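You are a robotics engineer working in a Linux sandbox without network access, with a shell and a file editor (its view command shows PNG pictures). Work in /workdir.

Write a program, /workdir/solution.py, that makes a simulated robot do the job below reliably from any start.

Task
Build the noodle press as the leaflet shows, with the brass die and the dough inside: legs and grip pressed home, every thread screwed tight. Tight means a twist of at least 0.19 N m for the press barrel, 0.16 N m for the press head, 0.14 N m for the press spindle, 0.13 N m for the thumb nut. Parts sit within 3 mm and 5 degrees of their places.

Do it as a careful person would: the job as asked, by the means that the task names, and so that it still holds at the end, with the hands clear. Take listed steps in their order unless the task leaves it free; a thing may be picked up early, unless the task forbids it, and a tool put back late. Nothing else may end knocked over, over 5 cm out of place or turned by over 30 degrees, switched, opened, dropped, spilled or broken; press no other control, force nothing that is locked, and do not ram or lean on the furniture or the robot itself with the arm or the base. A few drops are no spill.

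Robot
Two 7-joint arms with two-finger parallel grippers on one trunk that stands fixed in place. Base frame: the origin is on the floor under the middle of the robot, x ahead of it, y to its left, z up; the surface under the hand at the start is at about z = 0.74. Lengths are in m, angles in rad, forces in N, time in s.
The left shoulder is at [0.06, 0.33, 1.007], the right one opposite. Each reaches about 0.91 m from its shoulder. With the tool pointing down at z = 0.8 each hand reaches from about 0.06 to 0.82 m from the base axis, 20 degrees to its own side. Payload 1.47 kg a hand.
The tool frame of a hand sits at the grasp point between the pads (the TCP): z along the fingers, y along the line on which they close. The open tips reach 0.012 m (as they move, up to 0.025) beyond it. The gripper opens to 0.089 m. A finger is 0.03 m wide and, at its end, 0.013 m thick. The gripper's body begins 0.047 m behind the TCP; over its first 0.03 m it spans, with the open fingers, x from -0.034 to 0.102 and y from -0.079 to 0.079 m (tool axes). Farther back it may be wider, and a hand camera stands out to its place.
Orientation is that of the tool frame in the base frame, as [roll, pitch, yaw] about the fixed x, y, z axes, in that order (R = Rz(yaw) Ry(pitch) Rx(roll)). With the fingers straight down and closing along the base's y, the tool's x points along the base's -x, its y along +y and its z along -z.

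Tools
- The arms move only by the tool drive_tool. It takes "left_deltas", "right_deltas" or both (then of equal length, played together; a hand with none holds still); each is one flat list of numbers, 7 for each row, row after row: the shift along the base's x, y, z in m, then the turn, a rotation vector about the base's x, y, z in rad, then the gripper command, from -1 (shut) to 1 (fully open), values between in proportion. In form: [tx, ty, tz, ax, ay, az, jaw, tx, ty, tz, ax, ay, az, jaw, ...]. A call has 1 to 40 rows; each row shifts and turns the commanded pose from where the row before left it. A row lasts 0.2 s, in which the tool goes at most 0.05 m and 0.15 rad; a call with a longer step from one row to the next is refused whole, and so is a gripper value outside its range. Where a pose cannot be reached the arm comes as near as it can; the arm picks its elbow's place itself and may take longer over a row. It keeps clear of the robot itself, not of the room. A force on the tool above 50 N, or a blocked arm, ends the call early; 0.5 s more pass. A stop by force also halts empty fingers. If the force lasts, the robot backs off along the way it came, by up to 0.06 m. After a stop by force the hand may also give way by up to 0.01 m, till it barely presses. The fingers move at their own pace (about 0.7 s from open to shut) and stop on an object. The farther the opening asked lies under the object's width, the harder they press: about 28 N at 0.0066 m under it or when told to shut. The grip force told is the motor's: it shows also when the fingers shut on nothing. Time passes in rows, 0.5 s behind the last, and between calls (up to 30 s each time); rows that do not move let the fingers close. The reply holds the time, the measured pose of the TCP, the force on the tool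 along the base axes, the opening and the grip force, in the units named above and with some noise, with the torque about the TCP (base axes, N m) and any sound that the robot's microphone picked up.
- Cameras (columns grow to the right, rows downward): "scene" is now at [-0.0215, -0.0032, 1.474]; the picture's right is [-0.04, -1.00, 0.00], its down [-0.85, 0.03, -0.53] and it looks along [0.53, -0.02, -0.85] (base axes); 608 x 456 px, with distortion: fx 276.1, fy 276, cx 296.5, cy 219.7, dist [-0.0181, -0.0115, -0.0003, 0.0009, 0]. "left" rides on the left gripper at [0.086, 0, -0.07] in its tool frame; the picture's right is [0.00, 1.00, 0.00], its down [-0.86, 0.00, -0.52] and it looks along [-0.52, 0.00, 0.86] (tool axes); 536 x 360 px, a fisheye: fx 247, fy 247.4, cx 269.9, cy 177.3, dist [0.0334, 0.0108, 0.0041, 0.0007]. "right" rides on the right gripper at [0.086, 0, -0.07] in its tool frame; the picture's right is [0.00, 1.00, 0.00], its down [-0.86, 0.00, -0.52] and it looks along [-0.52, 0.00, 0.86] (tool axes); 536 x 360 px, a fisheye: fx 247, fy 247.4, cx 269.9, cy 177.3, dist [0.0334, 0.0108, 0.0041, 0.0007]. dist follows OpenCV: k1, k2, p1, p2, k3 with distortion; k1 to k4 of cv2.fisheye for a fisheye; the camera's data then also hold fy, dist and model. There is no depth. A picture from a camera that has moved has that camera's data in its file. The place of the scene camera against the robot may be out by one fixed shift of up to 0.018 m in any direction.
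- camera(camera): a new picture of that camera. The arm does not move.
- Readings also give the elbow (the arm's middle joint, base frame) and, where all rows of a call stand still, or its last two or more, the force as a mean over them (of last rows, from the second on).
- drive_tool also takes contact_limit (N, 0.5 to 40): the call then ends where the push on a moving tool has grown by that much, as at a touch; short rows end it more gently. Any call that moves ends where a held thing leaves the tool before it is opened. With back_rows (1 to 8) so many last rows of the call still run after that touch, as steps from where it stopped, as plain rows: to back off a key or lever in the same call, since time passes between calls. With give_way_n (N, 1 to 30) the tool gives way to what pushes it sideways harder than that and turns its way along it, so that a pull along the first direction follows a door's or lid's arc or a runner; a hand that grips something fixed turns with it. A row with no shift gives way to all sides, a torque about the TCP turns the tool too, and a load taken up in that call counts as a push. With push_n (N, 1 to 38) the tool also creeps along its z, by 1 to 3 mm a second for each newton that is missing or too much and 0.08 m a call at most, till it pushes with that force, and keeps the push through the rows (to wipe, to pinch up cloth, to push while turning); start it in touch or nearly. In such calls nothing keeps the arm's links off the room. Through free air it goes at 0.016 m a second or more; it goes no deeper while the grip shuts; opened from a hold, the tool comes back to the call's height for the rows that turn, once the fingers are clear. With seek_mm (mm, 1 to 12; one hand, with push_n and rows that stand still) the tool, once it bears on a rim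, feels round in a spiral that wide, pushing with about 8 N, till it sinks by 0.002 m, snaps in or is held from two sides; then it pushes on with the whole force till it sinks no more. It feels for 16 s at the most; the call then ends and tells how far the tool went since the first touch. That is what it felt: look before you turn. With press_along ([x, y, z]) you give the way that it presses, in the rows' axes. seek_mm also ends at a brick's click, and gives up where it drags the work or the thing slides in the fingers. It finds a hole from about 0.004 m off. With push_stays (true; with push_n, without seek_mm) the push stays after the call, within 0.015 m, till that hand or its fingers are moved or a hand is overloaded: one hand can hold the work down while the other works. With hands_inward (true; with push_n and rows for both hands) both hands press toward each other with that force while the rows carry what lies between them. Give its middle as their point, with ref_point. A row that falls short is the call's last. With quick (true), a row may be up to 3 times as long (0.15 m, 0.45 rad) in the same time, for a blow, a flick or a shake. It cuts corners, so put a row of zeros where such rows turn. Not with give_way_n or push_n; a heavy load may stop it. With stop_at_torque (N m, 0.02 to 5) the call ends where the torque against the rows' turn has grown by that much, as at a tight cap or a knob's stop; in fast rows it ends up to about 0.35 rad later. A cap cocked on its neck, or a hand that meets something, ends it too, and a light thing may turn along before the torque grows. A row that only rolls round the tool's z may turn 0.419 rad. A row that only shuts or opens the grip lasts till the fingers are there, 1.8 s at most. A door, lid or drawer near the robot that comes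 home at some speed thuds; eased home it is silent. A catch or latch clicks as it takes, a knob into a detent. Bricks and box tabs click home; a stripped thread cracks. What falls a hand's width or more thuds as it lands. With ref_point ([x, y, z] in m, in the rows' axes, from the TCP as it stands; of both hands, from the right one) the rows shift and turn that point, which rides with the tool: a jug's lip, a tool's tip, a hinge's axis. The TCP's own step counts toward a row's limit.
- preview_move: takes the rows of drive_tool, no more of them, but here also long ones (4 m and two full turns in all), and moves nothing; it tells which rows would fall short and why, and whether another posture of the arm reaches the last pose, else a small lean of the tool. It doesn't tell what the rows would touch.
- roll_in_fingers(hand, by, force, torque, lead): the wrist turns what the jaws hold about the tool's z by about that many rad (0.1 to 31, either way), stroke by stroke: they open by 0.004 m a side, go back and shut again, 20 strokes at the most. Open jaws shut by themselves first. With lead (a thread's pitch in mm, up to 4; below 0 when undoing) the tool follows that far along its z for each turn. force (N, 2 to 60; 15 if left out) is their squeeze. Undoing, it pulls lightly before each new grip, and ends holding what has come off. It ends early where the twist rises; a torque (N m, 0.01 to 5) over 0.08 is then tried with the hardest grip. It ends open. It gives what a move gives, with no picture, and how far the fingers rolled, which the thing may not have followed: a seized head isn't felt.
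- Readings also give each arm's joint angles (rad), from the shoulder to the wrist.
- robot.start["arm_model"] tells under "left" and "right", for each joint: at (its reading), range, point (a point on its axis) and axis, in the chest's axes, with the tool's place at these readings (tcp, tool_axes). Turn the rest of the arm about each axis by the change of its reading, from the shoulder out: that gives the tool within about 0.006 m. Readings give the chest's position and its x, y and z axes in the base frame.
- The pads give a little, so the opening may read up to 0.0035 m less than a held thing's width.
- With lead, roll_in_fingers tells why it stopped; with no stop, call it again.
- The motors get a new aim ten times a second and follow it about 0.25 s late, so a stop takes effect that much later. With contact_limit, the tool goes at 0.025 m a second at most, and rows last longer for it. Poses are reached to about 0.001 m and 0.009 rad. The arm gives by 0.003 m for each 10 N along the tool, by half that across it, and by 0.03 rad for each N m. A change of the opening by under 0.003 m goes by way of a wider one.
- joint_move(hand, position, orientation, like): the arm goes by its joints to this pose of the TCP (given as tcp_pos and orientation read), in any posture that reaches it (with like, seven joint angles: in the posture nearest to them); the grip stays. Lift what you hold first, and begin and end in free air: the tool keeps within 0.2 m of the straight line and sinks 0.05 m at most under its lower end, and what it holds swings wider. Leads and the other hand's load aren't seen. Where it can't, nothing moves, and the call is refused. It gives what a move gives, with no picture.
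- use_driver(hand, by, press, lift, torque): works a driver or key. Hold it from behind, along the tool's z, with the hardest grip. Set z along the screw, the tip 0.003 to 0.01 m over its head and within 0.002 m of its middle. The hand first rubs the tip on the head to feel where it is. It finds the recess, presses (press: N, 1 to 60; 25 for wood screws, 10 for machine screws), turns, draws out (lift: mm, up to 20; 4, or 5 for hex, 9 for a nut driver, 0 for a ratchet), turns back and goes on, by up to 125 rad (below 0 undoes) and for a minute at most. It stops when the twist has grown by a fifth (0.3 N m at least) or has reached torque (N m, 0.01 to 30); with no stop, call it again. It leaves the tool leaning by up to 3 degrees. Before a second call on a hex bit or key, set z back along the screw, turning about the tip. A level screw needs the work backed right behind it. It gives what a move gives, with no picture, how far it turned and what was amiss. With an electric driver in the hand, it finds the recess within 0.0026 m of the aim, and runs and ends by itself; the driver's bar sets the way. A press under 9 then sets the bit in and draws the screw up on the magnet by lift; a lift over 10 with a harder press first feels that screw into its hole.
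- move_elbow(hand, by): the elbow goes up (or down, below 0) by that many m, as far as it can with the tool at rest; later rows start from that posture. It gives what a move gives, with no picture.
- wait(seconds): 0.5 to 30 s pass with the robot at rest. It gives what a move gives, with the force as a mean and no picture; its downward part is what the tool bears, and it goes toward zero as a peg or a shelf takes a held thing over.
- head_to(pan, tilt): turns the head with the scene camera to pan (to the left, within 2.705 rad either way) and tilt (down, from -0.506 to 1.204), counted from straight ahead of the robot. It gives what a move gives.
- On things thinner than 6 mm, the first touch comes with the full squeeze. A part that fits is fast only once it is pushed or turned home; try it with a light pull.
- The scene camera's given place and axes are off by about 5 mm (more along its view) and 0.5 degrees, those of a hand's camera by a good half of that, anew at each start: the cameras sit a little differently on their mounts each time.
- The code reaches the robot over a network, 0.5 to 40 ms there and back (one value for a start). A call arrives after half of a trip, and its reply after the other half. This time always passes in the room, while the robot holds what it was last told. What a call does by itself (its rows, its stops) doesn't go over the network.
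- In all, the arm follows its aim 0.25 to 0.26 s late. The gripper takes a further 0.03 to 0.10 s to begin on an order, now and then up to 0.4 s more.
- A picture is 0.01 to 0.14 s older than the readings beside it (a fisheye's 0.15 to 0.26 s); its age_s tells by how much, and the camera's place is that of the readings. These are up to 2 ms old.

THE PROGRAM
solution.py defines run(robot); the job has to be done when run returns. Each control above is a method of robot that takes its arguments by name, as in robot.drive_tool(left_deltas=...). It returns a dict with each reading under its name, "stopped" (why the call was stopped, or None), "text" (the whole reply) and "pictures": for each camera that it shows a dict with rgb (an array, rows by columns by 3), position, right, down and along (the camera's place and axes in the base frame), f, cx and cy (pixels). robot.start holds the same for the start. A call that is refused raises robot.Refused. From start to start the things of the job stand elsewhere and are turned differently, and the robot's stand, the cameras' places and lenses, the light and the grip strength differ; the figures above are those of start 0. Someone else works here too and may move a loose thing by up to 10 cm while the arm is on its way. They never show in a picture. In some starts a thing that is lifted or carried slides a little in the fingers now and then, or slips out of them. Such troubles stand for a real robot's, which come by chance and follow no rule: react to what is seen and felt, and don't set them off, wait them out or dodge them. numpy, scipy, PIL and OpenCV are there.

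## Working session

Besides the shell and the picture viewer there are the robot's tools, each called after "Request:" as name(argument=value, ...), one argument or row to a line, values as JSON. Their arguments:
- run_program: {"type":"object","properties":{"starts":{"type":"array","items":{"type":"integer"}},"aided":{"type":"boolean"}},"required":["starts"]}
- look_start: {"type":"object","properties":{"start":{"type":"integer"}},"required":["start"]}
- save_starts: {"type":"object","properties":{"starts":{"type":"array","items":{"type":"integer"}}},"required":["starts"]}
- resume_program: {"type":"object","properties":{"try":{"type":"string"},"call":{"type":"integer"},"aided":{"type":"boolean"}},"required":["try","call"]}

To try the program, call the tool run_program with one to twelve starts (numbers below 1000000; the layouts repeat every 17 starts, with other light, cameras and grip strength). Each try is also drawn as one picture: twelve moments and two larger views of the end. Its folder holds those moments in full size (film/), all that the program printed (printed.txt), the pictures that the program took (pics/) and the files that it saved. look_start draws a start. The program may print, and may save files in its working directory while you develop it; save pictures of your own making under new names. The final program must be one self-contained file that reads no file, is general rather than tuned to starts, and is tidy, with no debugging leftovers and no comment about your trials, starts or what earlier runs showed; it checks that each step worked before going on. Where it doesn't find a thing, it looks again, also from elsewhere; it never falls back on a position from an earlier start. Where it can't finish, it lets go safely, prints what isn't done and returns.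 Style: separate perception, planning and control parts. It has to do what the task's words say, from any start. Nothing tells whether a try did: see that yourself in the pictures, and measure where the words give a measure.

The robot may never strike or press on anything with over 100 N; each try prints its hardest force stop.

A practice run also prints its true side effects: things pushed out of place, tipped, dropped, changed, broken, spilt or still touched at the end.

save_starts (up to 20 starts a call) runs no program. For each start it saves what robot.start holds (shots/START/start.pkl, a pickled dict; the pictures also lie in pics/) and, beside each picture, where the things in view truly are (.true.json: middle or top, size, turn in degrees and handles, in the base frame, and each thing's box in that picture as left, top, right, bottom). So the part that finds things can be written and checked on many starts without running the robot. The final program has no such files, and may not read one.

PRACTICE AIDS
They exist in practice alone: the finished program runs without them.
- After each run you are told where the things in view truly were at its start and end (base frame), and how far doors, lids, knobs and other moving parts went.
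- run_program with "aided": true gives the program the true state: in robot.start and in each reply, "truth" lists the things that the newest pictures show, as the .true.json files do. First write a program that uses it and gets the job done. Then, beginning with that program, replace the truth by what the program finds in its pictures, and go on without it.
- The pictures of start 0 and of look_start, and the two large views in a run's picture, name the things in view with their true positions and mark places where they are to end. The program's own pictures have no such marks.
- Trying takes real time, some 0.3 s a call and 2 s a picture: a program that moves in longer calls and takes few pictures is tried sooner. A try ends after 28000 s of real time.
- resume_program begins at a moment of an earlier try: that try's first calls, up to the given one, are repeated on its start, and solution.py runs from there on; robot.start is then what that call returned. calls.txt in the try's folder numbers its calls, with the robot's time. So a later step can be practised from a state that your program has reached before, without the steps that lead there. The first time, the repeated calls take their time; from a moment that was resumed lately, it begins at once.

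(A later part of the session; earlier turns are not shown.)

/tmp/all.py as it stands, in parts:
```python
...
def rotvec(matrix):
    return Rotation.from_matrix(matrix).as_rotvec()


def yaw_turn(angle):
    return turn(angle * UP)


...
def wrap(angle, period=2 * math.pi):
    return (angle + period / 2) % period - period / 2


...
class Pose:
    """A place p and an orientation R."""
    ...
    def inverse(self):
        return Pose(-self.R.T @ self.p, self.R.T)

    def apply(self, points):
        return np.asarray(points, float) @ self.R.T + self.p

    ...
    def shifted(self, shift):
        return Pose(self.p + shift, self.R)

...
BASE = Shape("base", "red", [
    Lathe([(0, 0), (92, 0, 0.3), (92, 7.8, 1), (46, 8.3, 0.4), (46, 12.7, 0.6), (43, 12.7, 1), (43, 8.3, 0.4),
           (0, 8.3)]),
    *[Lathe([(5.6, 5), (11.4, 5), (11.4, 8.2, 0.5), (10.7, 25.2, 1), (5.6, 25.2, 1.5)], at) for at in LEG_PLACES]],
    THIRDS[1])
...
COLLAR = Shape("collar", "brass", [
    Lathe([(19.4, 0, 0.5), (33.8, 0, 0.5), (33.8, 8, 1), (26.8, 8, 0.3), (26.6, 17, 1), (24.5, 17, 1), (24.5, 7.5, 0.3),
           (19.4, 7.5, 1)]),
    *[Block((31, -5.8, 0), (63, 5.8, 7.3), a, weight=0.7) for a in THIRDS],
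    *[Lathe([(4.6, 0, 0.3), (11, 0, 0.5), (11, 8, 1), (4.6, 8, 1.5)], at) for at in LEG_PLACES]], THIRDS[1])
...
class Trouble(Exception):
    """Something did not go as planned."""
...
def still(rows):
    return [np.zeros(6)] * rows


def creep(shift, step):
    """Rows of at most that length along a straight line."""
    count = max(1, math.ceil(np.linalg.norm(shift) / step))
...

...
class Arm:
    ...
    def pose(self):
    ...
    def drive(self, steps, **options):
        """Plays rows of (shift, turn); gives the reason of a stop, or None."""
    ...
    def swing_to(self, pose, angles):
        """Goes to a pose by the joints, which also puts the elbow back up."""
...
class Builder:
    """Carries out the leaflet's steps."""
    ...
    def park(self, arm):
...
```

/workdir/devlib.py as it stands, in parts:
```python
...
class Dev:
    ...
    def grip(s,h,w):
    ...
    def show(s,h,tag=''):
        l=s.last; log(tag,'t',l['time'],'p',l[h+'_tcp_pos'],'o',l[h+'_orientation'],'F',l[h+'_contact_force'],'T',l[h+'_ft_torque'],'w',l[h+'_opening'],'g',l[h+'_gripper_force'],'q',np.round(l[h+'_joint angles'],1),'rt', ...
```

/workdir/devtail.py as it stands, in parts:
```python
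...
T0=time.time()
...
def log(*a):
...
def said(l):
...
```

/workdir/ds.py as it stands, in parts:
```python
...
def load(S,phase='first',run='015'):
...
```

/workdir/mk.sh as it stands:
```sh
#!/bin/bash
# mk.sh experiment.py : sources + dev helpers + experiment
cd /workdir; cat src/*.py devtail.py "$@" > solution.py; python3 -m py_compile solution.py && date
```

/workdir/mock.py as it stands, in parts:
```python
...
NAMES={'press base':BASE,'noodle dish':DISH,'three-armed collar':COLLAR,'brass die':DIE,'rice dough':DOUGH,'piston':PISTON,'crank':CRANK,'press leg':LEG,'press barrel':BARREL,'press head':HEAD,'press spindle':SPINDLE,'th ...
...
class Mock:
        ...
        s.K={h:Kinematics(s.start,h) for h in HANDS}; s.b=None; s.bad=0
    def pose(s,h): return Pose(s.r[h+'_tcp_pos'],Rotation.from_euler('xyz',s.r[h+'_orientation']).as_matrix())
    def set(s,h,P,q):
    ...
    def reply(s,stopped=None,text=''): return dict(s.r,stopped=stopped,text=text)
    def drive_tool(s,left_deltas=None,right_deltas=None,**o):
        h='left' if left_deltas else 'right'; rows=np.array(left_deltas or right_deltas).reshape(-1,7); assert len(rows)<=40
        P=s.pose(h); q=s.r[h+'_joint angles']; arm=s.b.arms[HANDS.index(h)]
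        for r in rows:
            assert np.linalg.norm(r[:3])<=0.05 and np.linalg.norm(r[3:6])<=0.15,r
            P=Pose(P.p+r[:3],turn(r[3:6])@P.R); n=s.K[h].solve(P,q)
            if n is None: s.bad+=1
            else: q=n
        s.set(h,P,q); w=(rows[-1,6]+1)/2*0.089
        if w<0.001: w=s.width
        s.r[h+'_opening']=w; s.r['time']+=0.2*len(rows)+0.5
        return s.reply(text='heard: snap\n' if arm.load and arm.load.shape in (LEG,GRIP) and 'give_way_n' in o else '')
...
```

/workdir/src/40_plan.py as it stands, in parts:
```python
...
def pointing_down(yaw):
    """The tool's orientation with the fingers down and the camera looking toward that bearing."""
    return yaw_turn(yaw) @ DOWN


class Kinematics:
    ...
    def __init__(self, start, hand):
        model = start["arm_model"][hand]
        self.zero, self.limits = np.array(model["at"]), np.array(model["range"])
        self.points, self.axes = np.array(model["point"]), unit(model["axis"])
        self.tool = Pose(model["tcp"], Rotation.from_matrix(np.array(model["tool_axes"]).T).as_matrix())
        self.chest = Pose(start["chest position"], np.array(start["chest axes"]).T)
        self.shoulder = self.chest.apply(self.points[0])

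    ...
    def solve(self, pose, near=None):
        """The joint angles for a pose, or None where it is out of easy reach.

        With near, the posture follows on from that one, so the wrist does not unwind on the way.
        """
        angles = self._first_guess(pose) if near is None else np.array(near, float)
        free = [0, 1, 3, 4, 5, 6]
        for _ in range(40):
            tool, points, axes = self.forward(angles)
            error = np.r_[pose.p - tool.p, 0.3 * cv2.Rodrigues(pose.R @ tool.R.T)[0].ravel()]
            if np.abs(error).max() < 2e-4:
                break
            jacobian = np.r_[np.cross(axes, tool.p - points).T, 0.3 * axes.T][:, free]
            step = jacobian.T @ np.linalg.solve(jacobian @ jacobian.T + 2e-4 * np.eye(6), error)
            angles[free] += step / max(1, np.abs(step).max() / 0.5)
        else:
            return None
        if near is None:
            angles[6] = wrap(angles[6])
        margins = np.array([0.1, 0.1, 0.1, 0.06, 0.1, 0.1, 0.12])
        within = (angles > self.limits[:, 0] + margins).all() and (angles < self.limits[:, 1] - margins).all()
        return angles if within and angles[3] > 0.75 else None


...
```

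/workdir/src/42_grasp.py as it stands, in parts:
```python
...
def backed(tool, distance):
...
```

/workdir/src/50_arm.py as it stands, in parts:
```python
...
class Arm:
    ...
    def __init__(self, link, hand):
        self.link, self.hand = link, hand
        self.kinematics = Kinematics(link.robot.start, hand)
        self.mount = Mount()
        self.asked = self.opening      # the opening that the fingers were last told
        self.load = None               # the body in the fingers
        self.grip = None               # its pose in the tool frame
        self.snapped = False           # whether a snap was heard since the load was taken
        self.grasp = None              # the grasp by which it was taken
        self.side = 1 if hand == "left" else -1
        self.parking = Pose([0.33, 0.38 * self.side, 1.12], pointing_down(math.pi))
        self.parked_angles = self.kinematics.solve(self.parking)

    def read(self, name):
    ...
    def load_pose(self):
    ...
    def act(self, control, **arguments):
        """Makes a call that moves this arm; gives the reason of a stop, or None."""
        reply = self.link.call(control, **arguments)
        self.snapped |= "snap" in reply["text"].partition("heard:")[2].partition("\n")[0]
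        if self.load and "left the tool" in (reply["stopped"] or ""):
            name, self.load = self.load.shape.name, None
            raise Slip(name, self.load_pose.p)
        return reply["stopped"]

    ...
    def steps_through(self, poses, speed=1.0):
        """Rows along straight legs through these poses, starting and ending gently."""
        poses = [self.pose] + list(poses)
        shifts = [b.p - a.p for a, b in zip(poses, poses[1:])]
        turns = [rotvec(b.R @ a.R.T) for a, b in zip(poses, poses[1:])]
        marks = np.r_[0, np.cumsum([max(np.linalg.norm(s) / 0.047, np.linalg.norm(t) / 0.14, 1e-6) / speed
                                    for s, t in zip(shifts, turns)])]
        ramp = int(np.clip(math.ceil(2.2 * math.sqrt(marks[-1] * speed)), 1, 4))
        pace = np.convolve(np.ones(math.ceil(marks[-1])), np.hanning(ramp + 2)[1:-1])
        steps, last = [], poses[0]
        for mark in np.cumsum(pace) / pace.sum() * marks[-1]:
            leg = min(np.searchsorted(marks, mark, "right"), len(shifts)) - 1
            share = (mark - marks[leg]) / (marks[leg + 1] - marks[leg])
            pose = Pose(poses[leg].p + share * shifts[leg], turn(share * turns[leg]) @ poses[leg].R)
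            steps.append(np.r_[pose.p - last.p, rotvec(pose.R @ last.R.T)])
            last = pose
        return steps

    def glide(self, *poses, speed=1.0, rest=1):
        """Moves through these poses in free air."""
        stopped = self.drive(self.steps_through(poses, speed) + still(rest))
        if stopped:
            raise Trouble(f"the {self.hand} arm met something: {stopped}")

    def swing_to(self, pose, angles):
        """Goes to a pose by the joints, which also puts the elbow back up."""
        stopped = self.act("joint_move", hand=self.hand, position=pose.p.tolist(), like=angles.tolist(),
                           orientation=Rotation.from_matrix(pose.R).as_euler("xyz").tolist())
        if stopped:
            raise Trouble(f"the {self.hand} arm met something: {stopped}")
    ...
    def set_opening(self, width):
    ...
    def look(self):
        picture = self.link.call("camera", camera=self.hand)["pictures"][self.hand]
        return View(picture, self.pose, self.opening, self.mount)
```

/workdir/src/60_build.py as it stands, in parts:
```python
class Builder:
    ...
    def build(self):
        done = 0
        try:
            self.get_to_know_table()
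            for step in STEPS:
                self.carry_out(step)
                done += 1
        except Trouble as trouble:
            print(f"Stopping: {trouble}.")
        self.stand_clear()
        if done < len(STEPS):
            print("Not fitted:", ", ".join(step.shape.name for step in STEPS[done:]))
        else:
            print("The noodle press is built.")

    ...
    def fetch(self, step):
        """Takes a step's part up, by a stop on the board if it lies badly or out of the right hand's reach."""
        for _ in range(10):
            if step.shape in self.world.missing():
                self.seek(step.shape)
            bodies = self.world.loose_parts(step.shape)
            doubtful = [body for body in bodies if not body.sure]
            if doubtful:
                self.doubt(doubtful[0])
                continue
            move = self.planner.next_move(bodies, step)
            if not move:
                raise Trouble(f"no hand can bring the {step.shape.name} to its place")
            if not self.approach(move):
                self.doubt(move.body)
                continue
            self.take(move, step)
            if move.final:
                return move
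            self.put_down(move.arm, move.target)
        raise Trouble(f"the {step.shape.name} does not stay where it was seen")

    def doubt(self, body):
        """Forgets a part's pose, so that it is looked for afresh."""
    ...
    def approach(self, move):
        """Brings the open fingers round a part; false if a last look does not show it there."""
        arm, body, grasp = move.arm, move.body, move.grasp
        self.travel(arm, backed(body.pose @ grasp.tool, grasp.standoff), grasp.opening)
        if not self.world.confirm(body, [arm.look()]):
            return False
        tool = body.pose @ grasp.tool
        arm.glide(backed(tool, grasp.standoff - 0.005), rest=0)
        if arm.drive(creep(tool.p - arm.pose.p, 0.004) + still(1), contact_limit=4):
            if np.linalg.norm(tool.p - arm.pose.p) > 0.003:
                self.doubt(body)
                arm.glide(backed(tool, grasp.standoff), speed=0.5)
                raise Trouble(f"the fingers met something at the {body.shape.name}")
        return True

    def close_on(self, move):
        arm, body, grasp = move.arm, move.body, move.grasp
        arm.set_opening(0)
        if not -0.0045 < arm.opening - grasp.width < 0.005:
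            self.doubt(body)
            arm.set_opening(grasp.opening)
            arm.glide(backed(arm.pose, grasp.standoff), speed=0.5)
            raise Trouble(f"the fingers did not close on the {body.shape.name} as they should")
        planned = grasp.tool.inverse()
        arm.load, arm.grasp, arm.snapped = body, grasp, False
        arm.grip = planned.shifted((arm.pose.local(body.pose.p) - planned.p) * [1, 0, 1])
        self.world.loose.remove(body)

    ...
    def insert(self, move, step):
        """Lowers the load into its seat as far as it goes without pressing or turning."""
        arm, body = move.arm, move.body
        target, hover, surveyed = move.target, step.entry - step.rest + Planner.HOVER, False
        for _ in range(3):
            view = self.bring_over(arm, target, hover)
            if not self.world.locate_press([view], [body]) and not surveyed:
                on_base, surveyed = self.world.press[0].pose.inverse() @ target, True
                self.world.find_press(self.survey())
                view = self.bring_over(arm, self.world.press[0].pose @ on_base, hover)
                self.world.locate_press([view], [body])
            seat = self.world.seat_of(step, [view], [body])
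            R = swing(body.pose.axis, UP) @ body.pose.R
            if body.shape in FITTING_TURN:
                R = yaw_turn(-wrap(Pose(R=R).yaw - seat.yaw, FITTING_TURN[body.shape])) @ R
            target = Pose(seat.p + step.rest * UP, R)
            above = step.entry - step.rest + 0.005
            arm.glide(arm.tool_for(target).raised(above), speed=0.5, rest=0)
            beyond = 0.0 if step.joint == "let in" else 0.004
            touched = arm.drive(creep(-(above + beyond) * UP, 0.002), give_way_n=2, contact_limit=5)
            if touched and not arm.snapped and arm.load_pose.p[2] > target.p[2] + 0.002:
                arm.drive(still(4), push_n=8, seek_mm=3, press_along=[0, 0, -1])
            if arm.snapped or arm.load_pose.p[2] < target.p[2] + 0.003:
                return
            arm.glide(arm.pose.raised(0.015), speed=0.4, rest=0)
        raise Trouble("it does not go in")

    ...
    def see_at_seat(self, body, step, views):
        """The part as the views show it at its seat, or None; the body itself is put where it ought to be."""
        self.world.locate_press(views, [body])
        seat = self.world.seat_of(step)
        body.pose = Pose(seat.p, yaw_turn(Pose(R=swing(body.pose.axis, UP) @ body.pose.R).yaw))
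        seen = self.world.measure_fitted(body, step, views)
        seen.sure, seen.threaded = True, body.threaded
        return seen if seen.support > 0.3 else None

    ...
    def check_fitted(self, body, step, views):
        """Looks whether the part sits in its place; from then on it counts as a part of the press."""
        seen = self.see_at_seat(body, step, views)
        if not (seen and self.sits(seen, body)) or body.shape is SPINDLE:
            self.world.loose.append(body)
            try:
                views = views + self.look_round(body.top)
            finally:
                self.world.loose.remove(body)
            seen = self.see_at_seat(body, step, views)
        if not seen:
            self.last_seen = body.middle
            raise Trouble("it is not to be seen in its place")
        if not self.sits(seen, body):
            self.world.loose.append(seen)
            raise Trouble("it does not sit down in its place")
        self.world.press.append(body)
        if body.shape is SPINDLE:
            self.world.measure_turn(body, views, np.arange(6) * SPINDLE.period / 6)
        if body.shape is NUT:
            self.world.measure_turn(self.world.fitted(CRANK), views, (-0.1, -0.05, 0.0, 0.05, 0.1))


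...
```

Request:
run_program(
  starts=[8],
  aided=true,
)

```text
start 8: the program ran to its end; ended at 50 s after 50 calls; force stops 0; side effects: none; picture: runs/018_start8/film.png
truly, at the start (base frame, m): press base middle [0.48, 0.07, 0.763], turned -90.0 degrees; noodle dish middle [0.381, 0.455, 0.763], turned -89.0 degrees; three-armed collar middle [0.475, 0.283, 0.758], turned -70.0 degrees; brass die middle [0.656, -0.077, 0.759], turned -98.0 degrees; rice dough middle [0.653, -0.342, 0.77], turned 96.0 degrees; piston middle [0.585, -0.098, 0.764], turned -19.0 degrees; crank middle [0.321, -0.216, 0.76], turned -111.0 degrees; press leg middle [0.63, 0.45, 0.81], turned -90.0 degrees; press leg middle [0.63, 0.38, 0.81], turned -90.0 degrees; press leg middle [0.63, 0.31, 0.81], turned -90.0 degrees; press barrel middle [0.384, -0.112, 0.787], turned 69.0 degrees; press head middle [0.498, -0.196, 0.767], turned -93.0 degrees; press spindle middle [0.669, 0.023, 0.796], turned 47.0 degrees; thumb nut middle [0.446, -0.38, 0.748], turned -16.0 degrees; wooden grip middle [0.626, -0.201, 0.766], turned 131.0 degrees; green board middle [0.51, 0.07, 0.745], turned -90.0 degrees
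truly, at the end (base frame, m): press base middle [0.48, 0.07, 0.763], turned -90.0 degrees; noodle dish middle [0.381, 0.455, 0.763], turned -89.0 degrees; three-armed collar middle [0.475, 0.283, 0.758], turned -70.0 degrees; brass die middle [0.656, -0.077, 0.759], turned -98.0 degrees; rice dough middle [0.653, -0.342, 0.77], turned 96.0 degrees; piston middle [0.585, -0.098, 0.764], turned -19.0 degrees; crank middle [0.321, -0.216, 0.76], turned -111.0 degrees; press leg middle [0.63, 0.45, 0.81], turned -90.0 degrees; press leg middle [0.63, 0.38, 0.81], turned -90.0 degrees; press leg middle [0.63, 0.31, 0.81], turned -90.0 degrees; press barrel middle [0.384, -0.112, 0.787], turned 69.0 degrees; press head middle [0.498, -0.196, 0.767], turned -93.0 degrees; press spindle middle [0.669, 0.023, 0.796], turned 47.0 degrees; thumb nut middle [0.446, -0.38, 0.748], turned -16.0 degrees; wooden grip middle [0.626, -0.201, 0.766], turned 131.0 degrees; steel die middle [0.475, -0.085, 0.759], turned -90.0 degrees
```

```bash
cd /workdir; cut -c1-260 runs/018_start8/log.txt
```

```text
3.14 0.28 [-0.2 -1.3  0.5] [-0.002 -0.002  0.007] [-0.065 -0.506 -0.01   2.843 -0.01   0.805 -0.073] |  | every row is in reach
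3.14 0.25 [-2.1 -0.1  0.9] [ 0.007 -0.    -0.003] [-0.07  -0.66  -0.017  2.936 -0.007  0.866 -0.077] |  | every row is in reach
3.14 0.23 [0.8 1.  0. ] [-0.002 -0.002 -0.003] [-0.072 -0.756 -0.01   2.988 -0.012  0.908 -0.07 ] |  | every row is in reach
3.14 0.21 [ 0.1 -0.4  0.4] [-0.002 -0.002 -0.003] [-0.08  -0.881 -0.017  3.044 -0.017  0.977 -0.077] |  | every row is in reach
3.14 0.19 [1.1 0.5 0.5] [-0.002 -0.002  0.005] [-0.084 -1.016 -0.021  3.094 -0.023  1.059 -0.089] |  | every row is in reach
1.57 0.28 [ 0.6  2.4 -0.1] [ 0.003 -0.     0.002] [-0.096 -0.503  0.035  2.841  0.028  0.803  1.485] |  | every row is in reach
1.57 0.25 [ 1.4  0.2 -0.3] [-0.007 -0.002 -0.006] [-0.084 -0.642  0.012  2.93   0.002  0.852  1.503] |  | every row is in reach
1.57 0.23 [-0.8 -0.6  0.1] [0.002 0.    0.002] [-0.089 -0.763 -0.002  2.991  0.     0.913  1.477] |  | every row is in reach
1.57 0.21 [ 0.4 -1.7  0.2] [0.002 0.    0.002] [-0.099 -0.876 -0.007  3.042 -0.003  0.976  1.468] |  | every row is in reach
1.57 0.19 [-2.1  1.2  0.6] [0.002 0.    0.002] [-0.099 -1.037 -0.003  3.101 -0.002  1.077  1.468] |  | every row is in reach
0.15 0.28 [ 1.   0.4 -0.5] [-0.001 -0.     0.002] [-0.089 -0.499  0.023  2.841  0.014  0.799  2.909] |  | every row is in reach
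0.15 0.25 [-0.8 -1.   0.2] [-0.001 -0.     0.002] [-0.075 -0.653 -0.009  2.934 -0.007  0.86   2.913] |  | every row is in reach
0.15 0.23 [ 0.5  0.8 -1. ] [-0.    -0.    -0.008] [-0.101 -0.752  0.019  2.99   0.017  0.904  2.902] |  | every row is in reach
0.15 0.21 [ 0.1 -0.3 -0.7] [ 0.001  0.    -0.   ] [-0.108 -0.878  0.014  3.046  0.012  0.974  2.883] |  | every row is in reach
0.15 0.19 [-1.4  0.6 -0.2] [0.001 0.    0.002] [-0.147 -1.03   0.056  3.1    0.054  1.072  2.847] |  | right hand would fall short: row 1 (row 1: the arm would meet the robot's body; short by 0.052 m and 0.0 rad; another posture of the arm reaches the last pos
-1.57 0.28 [-0.1  0.  -0.5] [-0.002  0.004  0.005] [-0.045 -0.501 -0.024  2.841 -0.021  0.803 -1.63 ] |  | every row is in reach
-1.57 0.25 [ 0.2 -1.1  0.6] [ 0.005 -0.001 -0.004] [-0.054 -0.648 -0.038  2.93  -0.023  0.859 -1.637] |  | every row is in reach
-1.57 0.23 [-0.2  1.1  0. ] [-0.003 -0.001 -0.002] [-0.054 -0.759 -0.03   2.99  -0.03   0.911 -1.627] |  | every row is in reach
-1.57 0.21 [0.  0.2 0.2] [ 0.005 -0.001 -0.002] [-0.063 -0.881 -0.045  3.044 -0.035  0.979 -1.641] |  | every row is in reach
-1.57 0.19 [-1.1  0.7 -1. ] [-0.     0.002  0.004] [-0.068 -1.025 -0.044  3.101 -0.044  1.066 -1.644] |  | every row is in reach
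```

```bash
cd /workdir; head -c 1500 runs/018_start8/calls.txt; echo; grep -h "commanded" -r runs/*/log.txt runs/*/printed.txt | head -5 | cut -c1-400; cat eb.py | head -120
```

```text
1 3.6 s joint_move
2 6.8 s joint_move
3 8.4 s joint_move
4 9.8 s drive_tool
5 9.8 s preview_move
6 10.9 s drive_tool
7 10.9 s preview_move
8 12.0 s drive_tool
9 12.0 s preview_move
10 13.1 s drive_tool
11 13.1 s preview_move
12 14.2 s drive_tool
13 14.2 s preview_move
14 16.1 s drive_tool
15 18.6 s joint_move
16 19.9 s drive_tool
17 19.9 s preview_move
18 21.0 s drive_tool
19 21.0 s preview_move
20 22.1 s drive_tool
21 22.1 s preview_move
22 23.2 s drive_tool
23 23.2 s preview_move
24 24.3 s drive_tool
25 24.3 s preview_move
26 26.2 s drive_tool
27 28.5 s joint_move
28 29.8 s drive_tool
29 29.8 s preview_move
30 30.9 s drive_tool
31 31.0 s preview_move
32 32.1 s drive_tool
33 32.1 s preview_move
34 33.2 s drive_tool
35 33.2 s preview_move
36 34.3 s drive_tool
37 34.3 s preview_move
38 36.2 s drive_tool
39 41.9 s joint_move
40 43.2 s drive_tool
41 43.2 s preview_move
42 44.3 s drive_tool
43 44.3 s preview_move
44 45.4 s drive_tool
45 45.4 s preview_move
46 46.5 s drive_tool
47 46.5 s preview_move
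48 47.6 s drive_tool
49 47.6 s preview_move
50 49.6 s drive_tool

STOP stopped in row 12 (right hand): the force on the tool changed by as much as was asked; the commanded pose now lies on the row's line, as far along as the tool got
0.089 t 7.8 p [0.5803, -0.1489, 0.7622] o [3.142, 0.0, 3.141] F [0.2, 0.5, 0.1] T [0.0, -0.02, -0.02] w 0.0888 g 0.1 stopped in row 12 (right hand): the force on the tool changed by as much as was asked; the commanded pose now lies on the row's line, as far along as the tool got
   TXT right joints allow a turn about the tool's z of: [6.283, -0.873] | stopped in row 12 (right hand): the force on the tool changed by as much as was asked; the commanded pose now lies on the row's line, as far along as the tool got None
STOP stopped in row 9 (right hand): the force on the tool changed by as much as was asked; the commanded pose now lies on the row's line, as far along as the tool got
0.07 t 13.7 p [0.5804, -0.1497, 0.7687] o [3.142, 0.0, 3.141] F [0.5, -1.2, -0.2] T [-0.01, -0.03, -0.02] w 0.0702 g 0.9 stopped in row 9 (right hand): the force on the tool changed by as much as was asked; the commanded pose now lies on the row's line, as far along as the tool got
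CIRCLE=np.arange(0,2*np.pi,np.pi/8)
def plan(w,arms,body,target,others=()):
    pin=PINCHES[body.shape]; op=pin.width+2*pin.room; best=None
    cloud=w.cloud([body]+list(others)); own=body.points()
    for a in arms.values():
        picks=[]
        for spin in (pin.spins or CIRCLE):
            for flip in ((0,1) if pin.roll else (0,)):
                G=pin.tool(spin,flip); T=body.pose@G
                q=a.kinematics.solve(T)
                if q is None or a.kinematics.solve(T.raised(0.12),q) is None: continue
                gap,h=w.clearance(T,op,cloud)
                if gap<0.002 or h<0.0005: continue
                picks.append((min(gap,0.02)-0.002*abs(q[6]),spin,flip,G,T,q))
        places=[]
        for s,spin,flip,G,T,q in sorted(picks,key=lambda t:-t[0])[:6]:
            per=body.shape.period if body.shape not in (SPINDLE,CRANK) else (0 if body.shape is SPINDLE else np.pi/2)
            for k in (np.arange(0,6.28,per) if per else CIRCLE):
                U=target@Pose(R=yaw_turn(k))@G
                q2=a.kinematics.solve(U)
                if q2 is None or a.kinematics.solve(U.raised(0.045),q2) is None: continue
                gap,h=w.clearance(U,pin.width+0.012,w.cloud([body]+list(others)))
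                sc=s+min(gap,0.02)-0.002*abs(q2[6])-0.002*abs(q2[6]-q[6])-0.05*max(0,1.5-q2[3])
                if abs(q2[6]-q[6])<2.8 and (best is None or sc>best[0]): best=(sc,a,G,T,q,U,q2,gap)
    return best
def refresh(link,w):
    r=link.robot.camera(camera='scene'); link.truth=r['truth']; return r['truth']
def tr(link,*names):
    for t in refresh(link,None):
        if t['name'] in names: log('   TRUE',t['name'],t['centre'],t['yaw'],t['tilt'])
def park(a):
    P=Pose([0.33,0.38*(1 if a.hand=='left' else -1),1.12],pointing_down(np.pi))
    if np.linalg.norm(a.pose.p-P.p)>0.02:
        if a.pose.p[2]<1.08: a.glide(Pose([*a.pose.p[:2],min(1.08,a.pose.p[2]+0.15)],a.pose.R),rest=0)
        a.swing_to(P,a.kinematics.solve(P))
def fetch(link,w,arms,body,target,others=(),high=0.02):
    for k in range(4):
        try: return fetch1(link,w,arms,body,target,others,high=high)
        except Dropped as e:
            a=e.args[1]; log('DROP',body.shape.name,link.readings['time'],e.args[0][:20],'tool',a.pose.p,'from',body.pose.p); park(a)
            ts=[t for t in refresh(link,w) if NAMES.get(t['name']) is body.shape]
            ts=[t for t in ts if not any(o is not body and np.linalg.norm(o.middle-t['centre'])<0.006 for o in get(w,body.shape))]
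            log('   now',[(t['centre'],t['yaw'],t['tilt']) for t in ts])
            if not ts or ts[0]['tilt']>8: raise Trouble('fell over')
            body.pose=true_body(ts[0]).pose
def fetch1(link,w,arms,body,target,others=(),above=0.008,high=0.02):
    b=plan(w,arms,body,target,others)
    if b is None: raise Trouble('no plan '+body.shape.name)
    sc,a,G,T,q,U,q2,gap=b; pin=PINCHES[body.shape]
    for o in arms.values():
        if o is not a: park(o)
    log('==',body.shape.name,a.hand,'q7',round(q[6],2),round(q2[6],2),'gap',round(gap,3))
    top=max(t.points()[:,2].max() for t in w.things if t is not body)
    H=Pose([*T.p[:2],max(top+0.06,T.p[2]+0.09)],T.R)
    a.asked=pin.width+2*pin.room
    a.glide(Pose([*a.pose.p[:2],max(a.pose.p[2],top+0.06)],a.pose.R),rest=0)
    a.swing_to(H,a.kinematics.solve(H))
    s=a.glide(T.raised(0.02),T,speed=0.6); 
    a.set_opening(0); show(a,'grip %s'%s)
    lift=max(top+0.015-body.pose.p[2],0.03); z=max(T.p[2]+lift,U.p[2]+high)
    s=a.glide(T.raised(0.03),Pose([*T.p[:2],z],T.R),rest=0)
    if s: raise Dropped(s,a)
    s=a.glide(Pose([*U.p[:2],z],U.R),rest=0)
    if s: raise Dropped(s,a)
    return a,U
def still(n): return [np.zeros(6)]*n
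def down(d,step=0.002): return [np.r_[0,0,-d/math.ceil(abs(d)/step),0,0,0]]*math.ceil(abs(d)/step)
def err(a,P,tag): log('  ',tag,'err',(a.pose.p-P.p)*1000,rotvec(a.pose.R@P.R.T)*1000)
def get(w,sh): return [t for t in w.things if t.shape is sh]
def release(a,body,pose,room=0.006):
    a.set_opening(PINCHES[body.shape].width+2*room); body.pose=pose
    a.glide(a.pose.shifted(-a.pose.axis*0.03),a.pose.shifted(-a.pose.axis*0.03).raised(0.05),rest=0)

def legs(link,w,arms,base):
    for i,leg in enumerate(get(w,LEG)):
        tg=base.pose@Pose(np.r_[LEG_PLACES[i],26-14]*MM)
        a,U=fetch(link,w,arms,leg,tg,high=0.03)
        a.glide(U.raised(0.018)); a.drive(down(0.02),give_way_n=2,contact_limit=8); a.drive(still(4),push_n=10); show(a,'push')
        release(a,leg,tg)
def dish(link,w,arms,base):
    d=get(w,DISH)[0]; tg=base.pose.raised(0.0096)
    a,U=fetch(link,w,arms,d,tg)
    a.glide(U.raised(0.01),speed=0.5); a.drive(down(0.016),contact_limit=3); err(a,U,'touch')
    release(a,d,tg)
def collar(link,w,arms,base):
    c=get(w,COLLAR)[0]; tg=base.pose.raised(0.086)
    a,U=fetch(link,w,arms,c,tg,high=0.03)
    a.glide(U.raised(0.018)); a.drive(down(0.02),give_way_n=2,contact_limit=8); err(a,U,'give')
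    release(a,c,tg)
def put(link,w,arms,base,sh,z,above,limit=4,give=True,others=(),extra=0.003):
    c=get(w,sh)[0]; tg=base.pose.raised(z)
    a,U=fetch(link,w,arms,c,tg,high=above+0.015,others=others)
    a.glide(U.raised(above)); err(a,U.raised(above),'above'); show(a)
    a.drive(down(above+extra),contact_limit=limit,**({'give_way_n':2} if give else {})); show(a,'down'); err(a,U,'down')
    return a,U,c,tg
def roll(a,U,**k):
    a.link.call('roll_in_fingers',hand=a.hand,**k); show(a,'roll %s'%k); err(a,U,'roll'); a.asked=a.opening
```

```bash
cd /workdir; cat > x1.py <<'E'
def run(robot):
    b=Builder(robot); arm=b.arms[1]
    for a in b.arms: b.park(a)
    P=Pose([0.48,-0.1,0.95],pointing_down(2.5)); arm.swing_to(P,arm.kinematics.solve(P))
    E=lambda A:np.r_[(arm.pose.p-A.p)*1e3,rotvec(arm.pose.R@A.R.T)*1e3].round(1)
    log('swing',E(P)); arm.drive(still(3)); log('  still',E(P))
    aim=P; rng=np.random.default_rng(0)
    for i in range(6):
        d=rng.normal(size=3)*0.015
        arm.drive(creep(d,0.012)+still(1)); aim=aim.shifted(d); log('move',(d*1e3).round(),E(aim))
        arm.drive(still(3)); log('  still',E(aim))
        G=aim
        for k in range(2):
            c=G.p-arm.pose.p; arm.drive(creep(c,0.012)+still(1)); aim=aim.shifted(c); log('  trim',(c*1e3).round(1),'vs goal',E(G),'vs aim',E(aim)[:3])
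        for k in range(2):
            d=np.array([0,0,-0.006]); arm.drive(creep(d,0.002),give_way_n=2,contact_limit=5); G=G.shifted(d); aim=aim.shifted(d); log('  down','vs goal',E(G))
E
./mk.sh x1.py
```

```text
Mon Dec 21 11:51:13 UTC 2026
```

Request:
run_program(
  starts=[8],
  aided=true,
)

```text
start 8: the program ran to its end; ended at 48 s after 40 calls; force stops 0; side effects: none; picture: runs/019_start8/film.png
truly, at the start (base frame, m): press base middle [0.48, 0.07, 0.763], turned -90.0 degrees; noodle dish middle [0.381, 0.455, 0.763], turned -89.0 degrees; three-armed collar middle [0.475, 0.283, 0.758], turned -70.0 degrees; brass die middle [0.656, -0.077, 0.759], turned -98.0 degrees; rice dough middle [0.653, -0.342, 0.77], turned 96.0 degrees; piston middle [0.585, -0.098, 0.764], turned -19.0 degrees; crank middle [0.321, -0.216, 0.76], turned -111.0 degrees; press leg middle [0.63, 0.45, 0.81], turned -90.0 degrees; press leg middle [0.63, 0.38, 0.81], turned -90.0 degrees; press leg middle [0.63, 0.31, 0.81], turned -90.0 degrees; press barrel middle [0.384, -0.112, 0.787], turned 69.0 degrees; press head middle [0.498, -0.196, 0.767], turned -93.0 degrees; press spindle middle [0.669, 0.023, 0.796], turned 47.0 degrees; thumb nut middle [0.446, -0.38, 0.748], turned -16.0 degrees; wooden grip middle [0.626, -0.201, 0.766], turned 131.0 degrees; green board middle [0.51, 0.07, 0.745], turned -90.0 degrees
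truly, at the end (base frame, m): press base middle [0.48, 0.07, 0.763], turned -90.0 degrees; noodle dish middle [0.381, 0.455, 0.763], turned -89.0 degrees; three-armed collar middle [0.475, 0.283, 0.758], turned -70.0 degrees; brass die middle [0.656, -0.077, 0.759], turned -98.0 degrees; rice dough middle [0.653, -0.342, 0.77], turned 96.0 degrees; piston middle [0.585, -0.098, 0.764], turned -19.0 degrees; crank middle [0.321, -0.216, 0.76], turned -111.0 degrees; press leg middle [0.63, 0.45, 0.81], turned -90.0 degrees; press leg middle [0.63, 0.38, 0.81], turned -90.0 degrees; press leg middle [0.63, 0.31, 0.81], turned -90.0 degrees; press barrel middle [0.384, -0.112, 0.787], turned 69.0 degrees; press head middle [0.498, -0.196, 0.767], turned -93.0 degrees; press spindle middle [0.669, 0.023, 0.796], turned 47.0 degrees; thumb nut middle [0.446, -0.38, 0.748], turned -16.0 degrees; wooden grip middle [0.626, -0.201, 0.766], turned 131.0 degrees; steel die middle [0.475, -0.085, 0.759], turned -90.0 degrees
```

```bash
cd /workdir; cut -c1-260 runs/019_start8/log.txt
```

```text
swing [ 0.4  0.6 -0.8  0.9  1.8 -0.4]
  still [ 0.3  0.3 -0.2  2.5  0.6 -0.4]
move [ 2. -2. 10.] [-0.4 -0.6  0.5  2.5  0.6 -0.4]
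  still [-0.5 -0.4  0.3  2.5  0.6 -0.4]
  trim [ 0.5  0.4 -0.3] vs goal [ 0.4  0.7  0.3  2.5  0.6 -0.4] vs aim [-0.1  0.3  0.6]
  trim [-0.4 -0.7 -0.3] vs goal [-0.7 -0.6  0.2  2.5  0.6 -0.4] vs aim [-0.8 -0.4  0.8]
  down vs goal [-0.5 -0.4 -0.3  2.5  0.6 -0.4]
  down vs goal [-0.1 -0.2 -0.4  2.5  0.6 -0.4]
move [ 2. -8.  5.] [-0.6 -0.5 -0.3  2.5  0.6 -0.4]
  still [-0.7 -0.2 -0.4  2.5  0.6 -0.4]
  trim [0.7 0.2 0.4] vs goal [ 0.1 -0.2 -0.   2.5  0.6 -0.4] vs aim [-0.7 -0.4 -0.5]
  trim [-0.1  0.2  0. ] vs goal [ 0.3  0.1  1.   2.5  0.6 -0.4] vs aim [-0.4 -0.4  0.5]
  down vs goal [ 0.1 -0.   0.9  2.5  0.6 -0.4]
  down vs goal [-0.   0.2  0.6  2.5  0.6 -0.4]
move [ 20.  14. -11.] [ 0.1  0.1 -0.4  2.5  0.6 -0.4]
  still [ 0.  -0.1 -0.3  2.5  0.6 -0.4]
  trim [-0.   0.1  0.3] vs goal [ 0.  -0.1 -0.4  2.5  0.6 -0.4] vs aim [ 0.1 -0.1 -0.6]
  trim [-0.   0.1  0.4] vs goal [ 0.1 -0.2  0.6  2.5  0.6 -0.4] vs aim [ 0.2 -0.3 -0. ]
  down vs goal [ 0.5  0.1  0.1  2.5  0.6 -0.4]
  down vs goal [ 0.1 -0.1  0.1  0.9  1.8 -0.4]
move [-19.  -9.   1.] [-0.2 -0.3  0.2  2.5  0.6 -0.4]
  still [-0.1 -0.2  0.2  2.5  0.6 -0.4]
  trim [ 0.1  0.2 -0.2] vs goal [ 0.  -0.3 -0.9  2.5  0.6 -0.4] vs aim [-0.1 -0.4 -0.8]
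  trim [-0.   0.3  0.9] vs goal [ 0.1 -0.1  0.2  2.5  0.6 -0.4] vs aim [ 0.1 -0.5 -0.6]
  down vs goal [ 0.3 -0.1 -0.2  2.5  0.6 -0.4]
  down vs goal [ 0.4  0.  -0.2  2.5  0.6 -0.4]
move [-35.  -3. -19.] [ 1.4 -0.4 -0.6  2.5  0.6 -0.4]
  still [ 1.5 -0.5 -0.7  2.5  0.6 -0.4]
  trim [-1.5  0.5  0.7] vs goal [-0.8 -0.6  0.4  2.5  0.6 -0.4] vs aim [ 0.8 -1.  -0.4]
  trim [ 0.8  0.6 -0.4] vs goal [ 0.5  0.3 -0.4  2.5  0.6 -0.4] vs aim [ 1.3 -0.7 -0.8]
  down vs goal [ 0.4  0.5 -0.3  2.5  0.6 -0.4]
  down vs goal [ 0.1  0.4 -0.   2.5  0.6 -0.4]
move [-11.  -8.  -5.] [ 1.  -1.2 -0.7  2.5  0.6 -0.4]
  still [ 1.  -1.  -0.6  2.5  0.6 -0.4]
  trim [-1.   1.   0.6] vs goal [-0.1  0.2 -0.6  2.5  0.6 -0.4] vs aim [ 0.9 -0.7 -1.3]
  trim [ 0.1 -0.2  0.6] vs goal [-0.1  0.1 -0.7  2.5  0.6 -0.4] vs aim [ 0.7 -0.6 -2. ]
  down vs goal [-0.5 -0.1 -0.5  2.5  0.6 -0.4]
  down vs goal [-0.6  0.1 -0.   2.5  0.6 -0.4]
```

```bash
cd /workdir; sed -i 's/margins = np.array(\[0.1, 0.1, 0.1, 0.06, 0.1, 0.1, 0.12\])/margins = np.array([0.1, 0.1, 0.1, 0.01, 0.1, 0.1, 0.12])/' src/40_plan.py
python3 - <<'E'
s=open('/workdir/src/60_build.py').read()
s=s.replace('''                self.doubt(body)
                arm.glide(backed(tool, grasp.standoff), speed=0.5)
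''','''                self.doubt(body)
                self.planner.failures.append(tool)
                arm.glide(backed(tool, grasp.standoff), speed=0.5)
''')
s=s.replace('''            self.doubt(body)
            arm.set_opening(grasp.opening)
''','''            self.doubt(body)
            self.planner.failures.append(arm.pose)
            arm.set_opening(grasp.opening)
''')
open('/workdir/src/60_build.py','w').write(s)
s=open('/workdir/src/50_arm.py').read()
s=s.replace('''        self.snapped |= "snap"''','''        self.aim = self.pose
        self.snapped |= "snap"''')
s=s.replace('''        self.asked = self.opening      # the opening that the fingers were last told
''','''        self.aim = self.pose           # the commanded pose, as far as it is known
        self.asked = self.opening      # the opening that the fingers were last told
''')
s=s.replace('''        poses = [self.pose] + list(poses)
''','''        poses = [self.aim] + list(poses)
''')
s=s.replace('''            raise Trouble(f"the {self.hand} arm met something: {stopped}")

    def swing_to''','''            raise Trouble(f"the {self.hand} arm met something: {stopped}")
        # Each move ends a little off its aim, by chance; only a larger miss is a lasting one.
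        miss = self.pose.p - poses[-1].p
        if np.linalg.norm(miss) < 0.002:
            self.aim = self.pose.shifted(-miss / 2)

    def swing_to''')
open('/workdir/src/50_arm.py','w').write(s)
E
cat > xw.py <<'E'
# ---- logging wrapper
REC=[]; TRUTH={}; S=dict(b=None,n=0)
def now(): return '%4.0f'%S['b'].link.readings['time']
def note_truth(r):
    for t in r.get('truth') or ():
        k=t['name']
        if k=='press leg':
            old=[u for u in TRUTH.get(k,[]) if np.linalg.norm(np.array(u['centre'])-t['centre'])>0.02]; TRUTH[k]=(old+[t])[-5:]
        else: TRUTH[k]=[t]
def vs(body,pose=None):
    pose=pose or body.pose; sh=body.shape
    ts=[t for k,l in TRUTH.items() if NAMES.get(k) is sh for t in l]
    if not ts: return ''
    def err(t):
        yaw=math.radians(t['yaw'])+math.pi/2*(sh in (BASE,COLLAR))
        if sh is COLLAR: return pose.p-(np.array(t['centre'])-yaw_turn(yaw)@((sh.low+sh.high)/2))
        return pose.apply((sh.low+sh.high)/2)-t['centre']
    t=min(ts,key=lambda t:np.linalg.norm(err(t))); s=f"err{(err(t)*1e3).round(1)} tilt {math.degrees(pose.tilt):.0f}/{t['tilt']}"
    if sh.period: s+=f" dyaw {math.degrees(wrap(pose.yaw-math.radians(t['yaw'])-math.pi/2*(sh in (BASE,COLLAR)),sh.period)):.1f}"
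    return s
def snap(b): return (b.shape.name,b.pose.p.copy(),b.pose.R.copy(),b.sure)
def wsnap():
    w=S['b'].world
    return w and dict(board=snap(w.board),rack=snap(w.rack),press=[snap(b) for b in w.press],loose=[snap(b) for b in w.loose])
def dump():
    w=S['b'].world
    pickle.dump(dict(rec=REC,clutter=w and w.clutter,mounts={a.hand:(a.mount.fix.p,a.mount.fix.R,a.mount.green) for a in S['b'].arms}),open('rec.pkl','wb'))
def wrapm(cls,name,after=None,before=None):
    f=getattr(cls,name)
    def g(*a,**k):
        if before: before(*a,**k)
        r=f(*a,**k)
        if after: after(r,*a,**k)
        return r
    setattr(cls,name,g)
def after_call(r,link,control,**k):
    S['n']+=1; note_truth(r)
    if control=='camera': S['pic']=r['pictures'][k['camera']]; return
    h=k.get('hand') or ('left' if 'left_deltas' in k else 'right'); o={x:y for x,y in k.items() if x not in('left_deltas','right_deltas','hand','position','orientation','like')}
    txt=' | '.join(x for x in said(r).split(' | ') if x.strip())
    if o or txt: log('     ',now(),'#%d'%S['n'],control[:5],h[0],o,'p',np.array(r[h+'_tcp_pos']).round(4).tolist(),'F',r[h+'_contact_force'],'w',r[h+'_opening'],txt.replace('the force on the tool changed by as much as was asked','touch')[:230])
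wrapm(Link,'call',after_call)
def after_look(v,arm):
    v.n=len(REC); p=dict(S['pic']); p['rgb']=cv2.imencode('.png',p['rgb'])[1]
    REC.append(dict(hand=arm.hand,pic=p,p=v.tool.p,R=v.tool.R,opening=v.opening,truth=[t for l in TRUTH.values() for t in l],world=wsnap(),load=arm.load and (arm.load.shape.name,arm.load_pose.p,arm.load_pose.R),time=S['b'].link.readings['time'],where=[f.name for f in traceback.extract_stack()[-7:-2]]))
wrapm(Arm,'look',after_look)
N=lambda views:'v'+','.join(str(v.n) for v in views) if len(views)<5 else f'v{views[0].n}..{views[-1].n}'
def after_find(r,s,shapes):
    log('  ',now(),'FIND',N(s.views),[x.name for x in shapes] if len(shapes)<5 else len(shapes),'->',len(r))
    for b in r:
        if len(r)<5 or not b.sure: log('       ',b.shape.name,'r%.2f'%b.rating,b.middle,'sure' if b.sure else '',vs(b))
wrapm(Search,'find',after_find)
wrapm(World,'confirm',lambda r,w,b,v:len(v)<5 or not r or 0 and log('') if False else (len(v)<5 or not r) and log('  ',now(),'confirm',N(v),b.shape.name,r,'r%.2f'%b.rating,vs(b)))
wrapm(World,'locate_press',lambda r,w,v,h=():log('  ',now(),'press',N(v),r,'s%.2f'%w.press_support,vs(w.press[0])))
wrapm(World,'measure_fitted',lambda r,w,b,st,v:log('  ',now(),'fitted',N(v),b.shape.name,'s%.2f shown %.0f'%(r.support,r.shown),'dz%.1f'%((r.middle-b.middle)[2]*1e3),'tilt%.0f'%math.degrees(r.pose.tilt),vs(r)))
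wrapm(World,'measure_turn',lambda r,w,b,v,o:log('  ',now(),'turn',N(v),b.shape.name,vs(b)))
_mh=measure_held
def measure_held(body,view,firm=True):
    old=body.pose; _mh(body,view,firm)
    log('  ',now(),'held',N([view]),body.shape.name,'s%.2f'%body.support,'moved',(view.tool.R.T@(body.pose.p-old.p)*1e3).round(1),np.degrees(view.tool.R.T@rotvec(body.pose.R@old.R.T)).round(1),vs(body))
def before_approach(b,m):
    g=m.grasp; log(now(),'#%d'%S['n'],'==',m.body.shape.name,m.arm.hand,'final' if m.final else 'RELAY','c%.1f'%m.cost,'lean%.0f'%math.degrees(g.lean),'depth%.0f aside%.0f'%(g.kind[3]*1e3,g.kind[4]*1e3),m.body.middle,'->',m.target.p,'real %.0f'%(time.time()-T0))
wrapm(Builder,'approach',None,before_approach)
wrapm(Builder,'close_on',lambda r,b,m:log('  ',now(),'closed w%.1f'%(m.arm.opening*1e3),'grip',((m.arm.grip.p-m.grasp.tool.inverse().p)*1e3).round(1)))
wrapm(Builder,'carry_out',lambda *a:dump())
_print=print
def print(*a): log(now(),'!!',*a); _print(*a)
def run(robot):
    S['b']=b=Builder(robot); note_truth(robot.start)
    try: b.build()
    except Exception: log(traceback.format_exc()); raise
    finally: dump(); log('END',now(),'real %.0f'%(time.time()-T0))
E
./mk.sh xw.py; export OMP_NUM_THREADS=1 OPENBLAS_NUM_THREADS=1; timeout 570 python3 mock.py 0 3 4 6 11 14
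```

```text
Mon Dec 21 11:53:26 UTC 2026
LAYOUT 0 missing [] survey t 40
   leg[l c-1.2] leg[l c-1.2] leg[l c-1.2] dish[l c0.2 d-2] collar[l c-0.7] brass die[r c0.9] barrel[r c-0.8] dough[r c0.7] piston[r c1.2] head[r c-1.2] spindle[l c-1.2] crank[l c1.2] thumb nut[r c-1.1] grip[r* c0.8 l-30 d10,r c-1.2]8s
   robot s 384 cpu 31
LAYOUT 3 missing [] survey t 40
   leg[l c-1.2] leg[l c-1.2] leg[l c-1.2] dish[l c0.5] collar[l c-0.7] brass die[r c0.9] barrel[l c-1.2] dough[r c0.7] piston[r c1.8] head[r c-1.2] spindle[l c-1.2] crank[r* c2.0 l-15,r c0.3] thumb nut[r c-0.3] grip[r* c1.0 l-90 d2 aside lying,r* c1.0 l60 d2,r c-1.2]13s
   robot s 430 cpu 38
LAYOUT 4 missing [] survey t 40
   leg[l c-1.2] leg[l c-1.2] leg[l c-1.2] dish[l c0.4] collar[l c-0.7] brass die[r c0.9] barrel[r c0.1] dough[r c0.8] piston[r* c0.7 l-30 d2,l c1.2]12s head[r c-1.2] spindle[l c-0.6] crank[l c1.4] thumb nut[r c-0.9] grip[r c-1.2]
   robot s 394 cpu 29
LAYOUT 6 missing [] survey t 40
   leg[l c-1.2] leg[l c-1.2] leg[l c-1.2] dish[l c0.4] collar[l c-0.7] brass die[r c1.2] barrel[r c-1.1] dough[l c0.8] piston[r c1.3] head[r c-1.0] spindle[l c-1.1] crank[l c1.8 d-4] thumb nut[r* c1.1 l15,r c-0.6]10s grip[r c-0.8]
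   robot s 384 cpu 32
LAYOUT 11 missing [] survey t 40
   leg[l c-1.2] leg[l c-1.2] leg[l c-1.1] dish[l c0.5] collar[l c-0.7] brass die[r c1.2] barrel[r c-1.2] dough[r c1.1] piston[r c1.2] head[r c-1.2] spindle[l c-1.2] crank[r* c2.1 l-15 d10,l c0.3] thumb nut[l* c1.2 l30 d2,l c-1.1]10s BAD1 grip[r c-1.2]
   robot s 411 cpu 35
LAYOUT 14 missing [] survey t 38
   leg[l c-1.2] leg[l c-1.1] leg[l c-1.2] dish[l c0.4] collar[l c-0.6] brass die[l c0.9] barrel[r c-0.8] dough[l c0.7] piston[r c1.3] head[r c-0.8] spindle[l c-1.2] crank[r c2.2] thumb nut[l c-1.1] grip[l c-1.2]
   robot s 368 cpu 26
```

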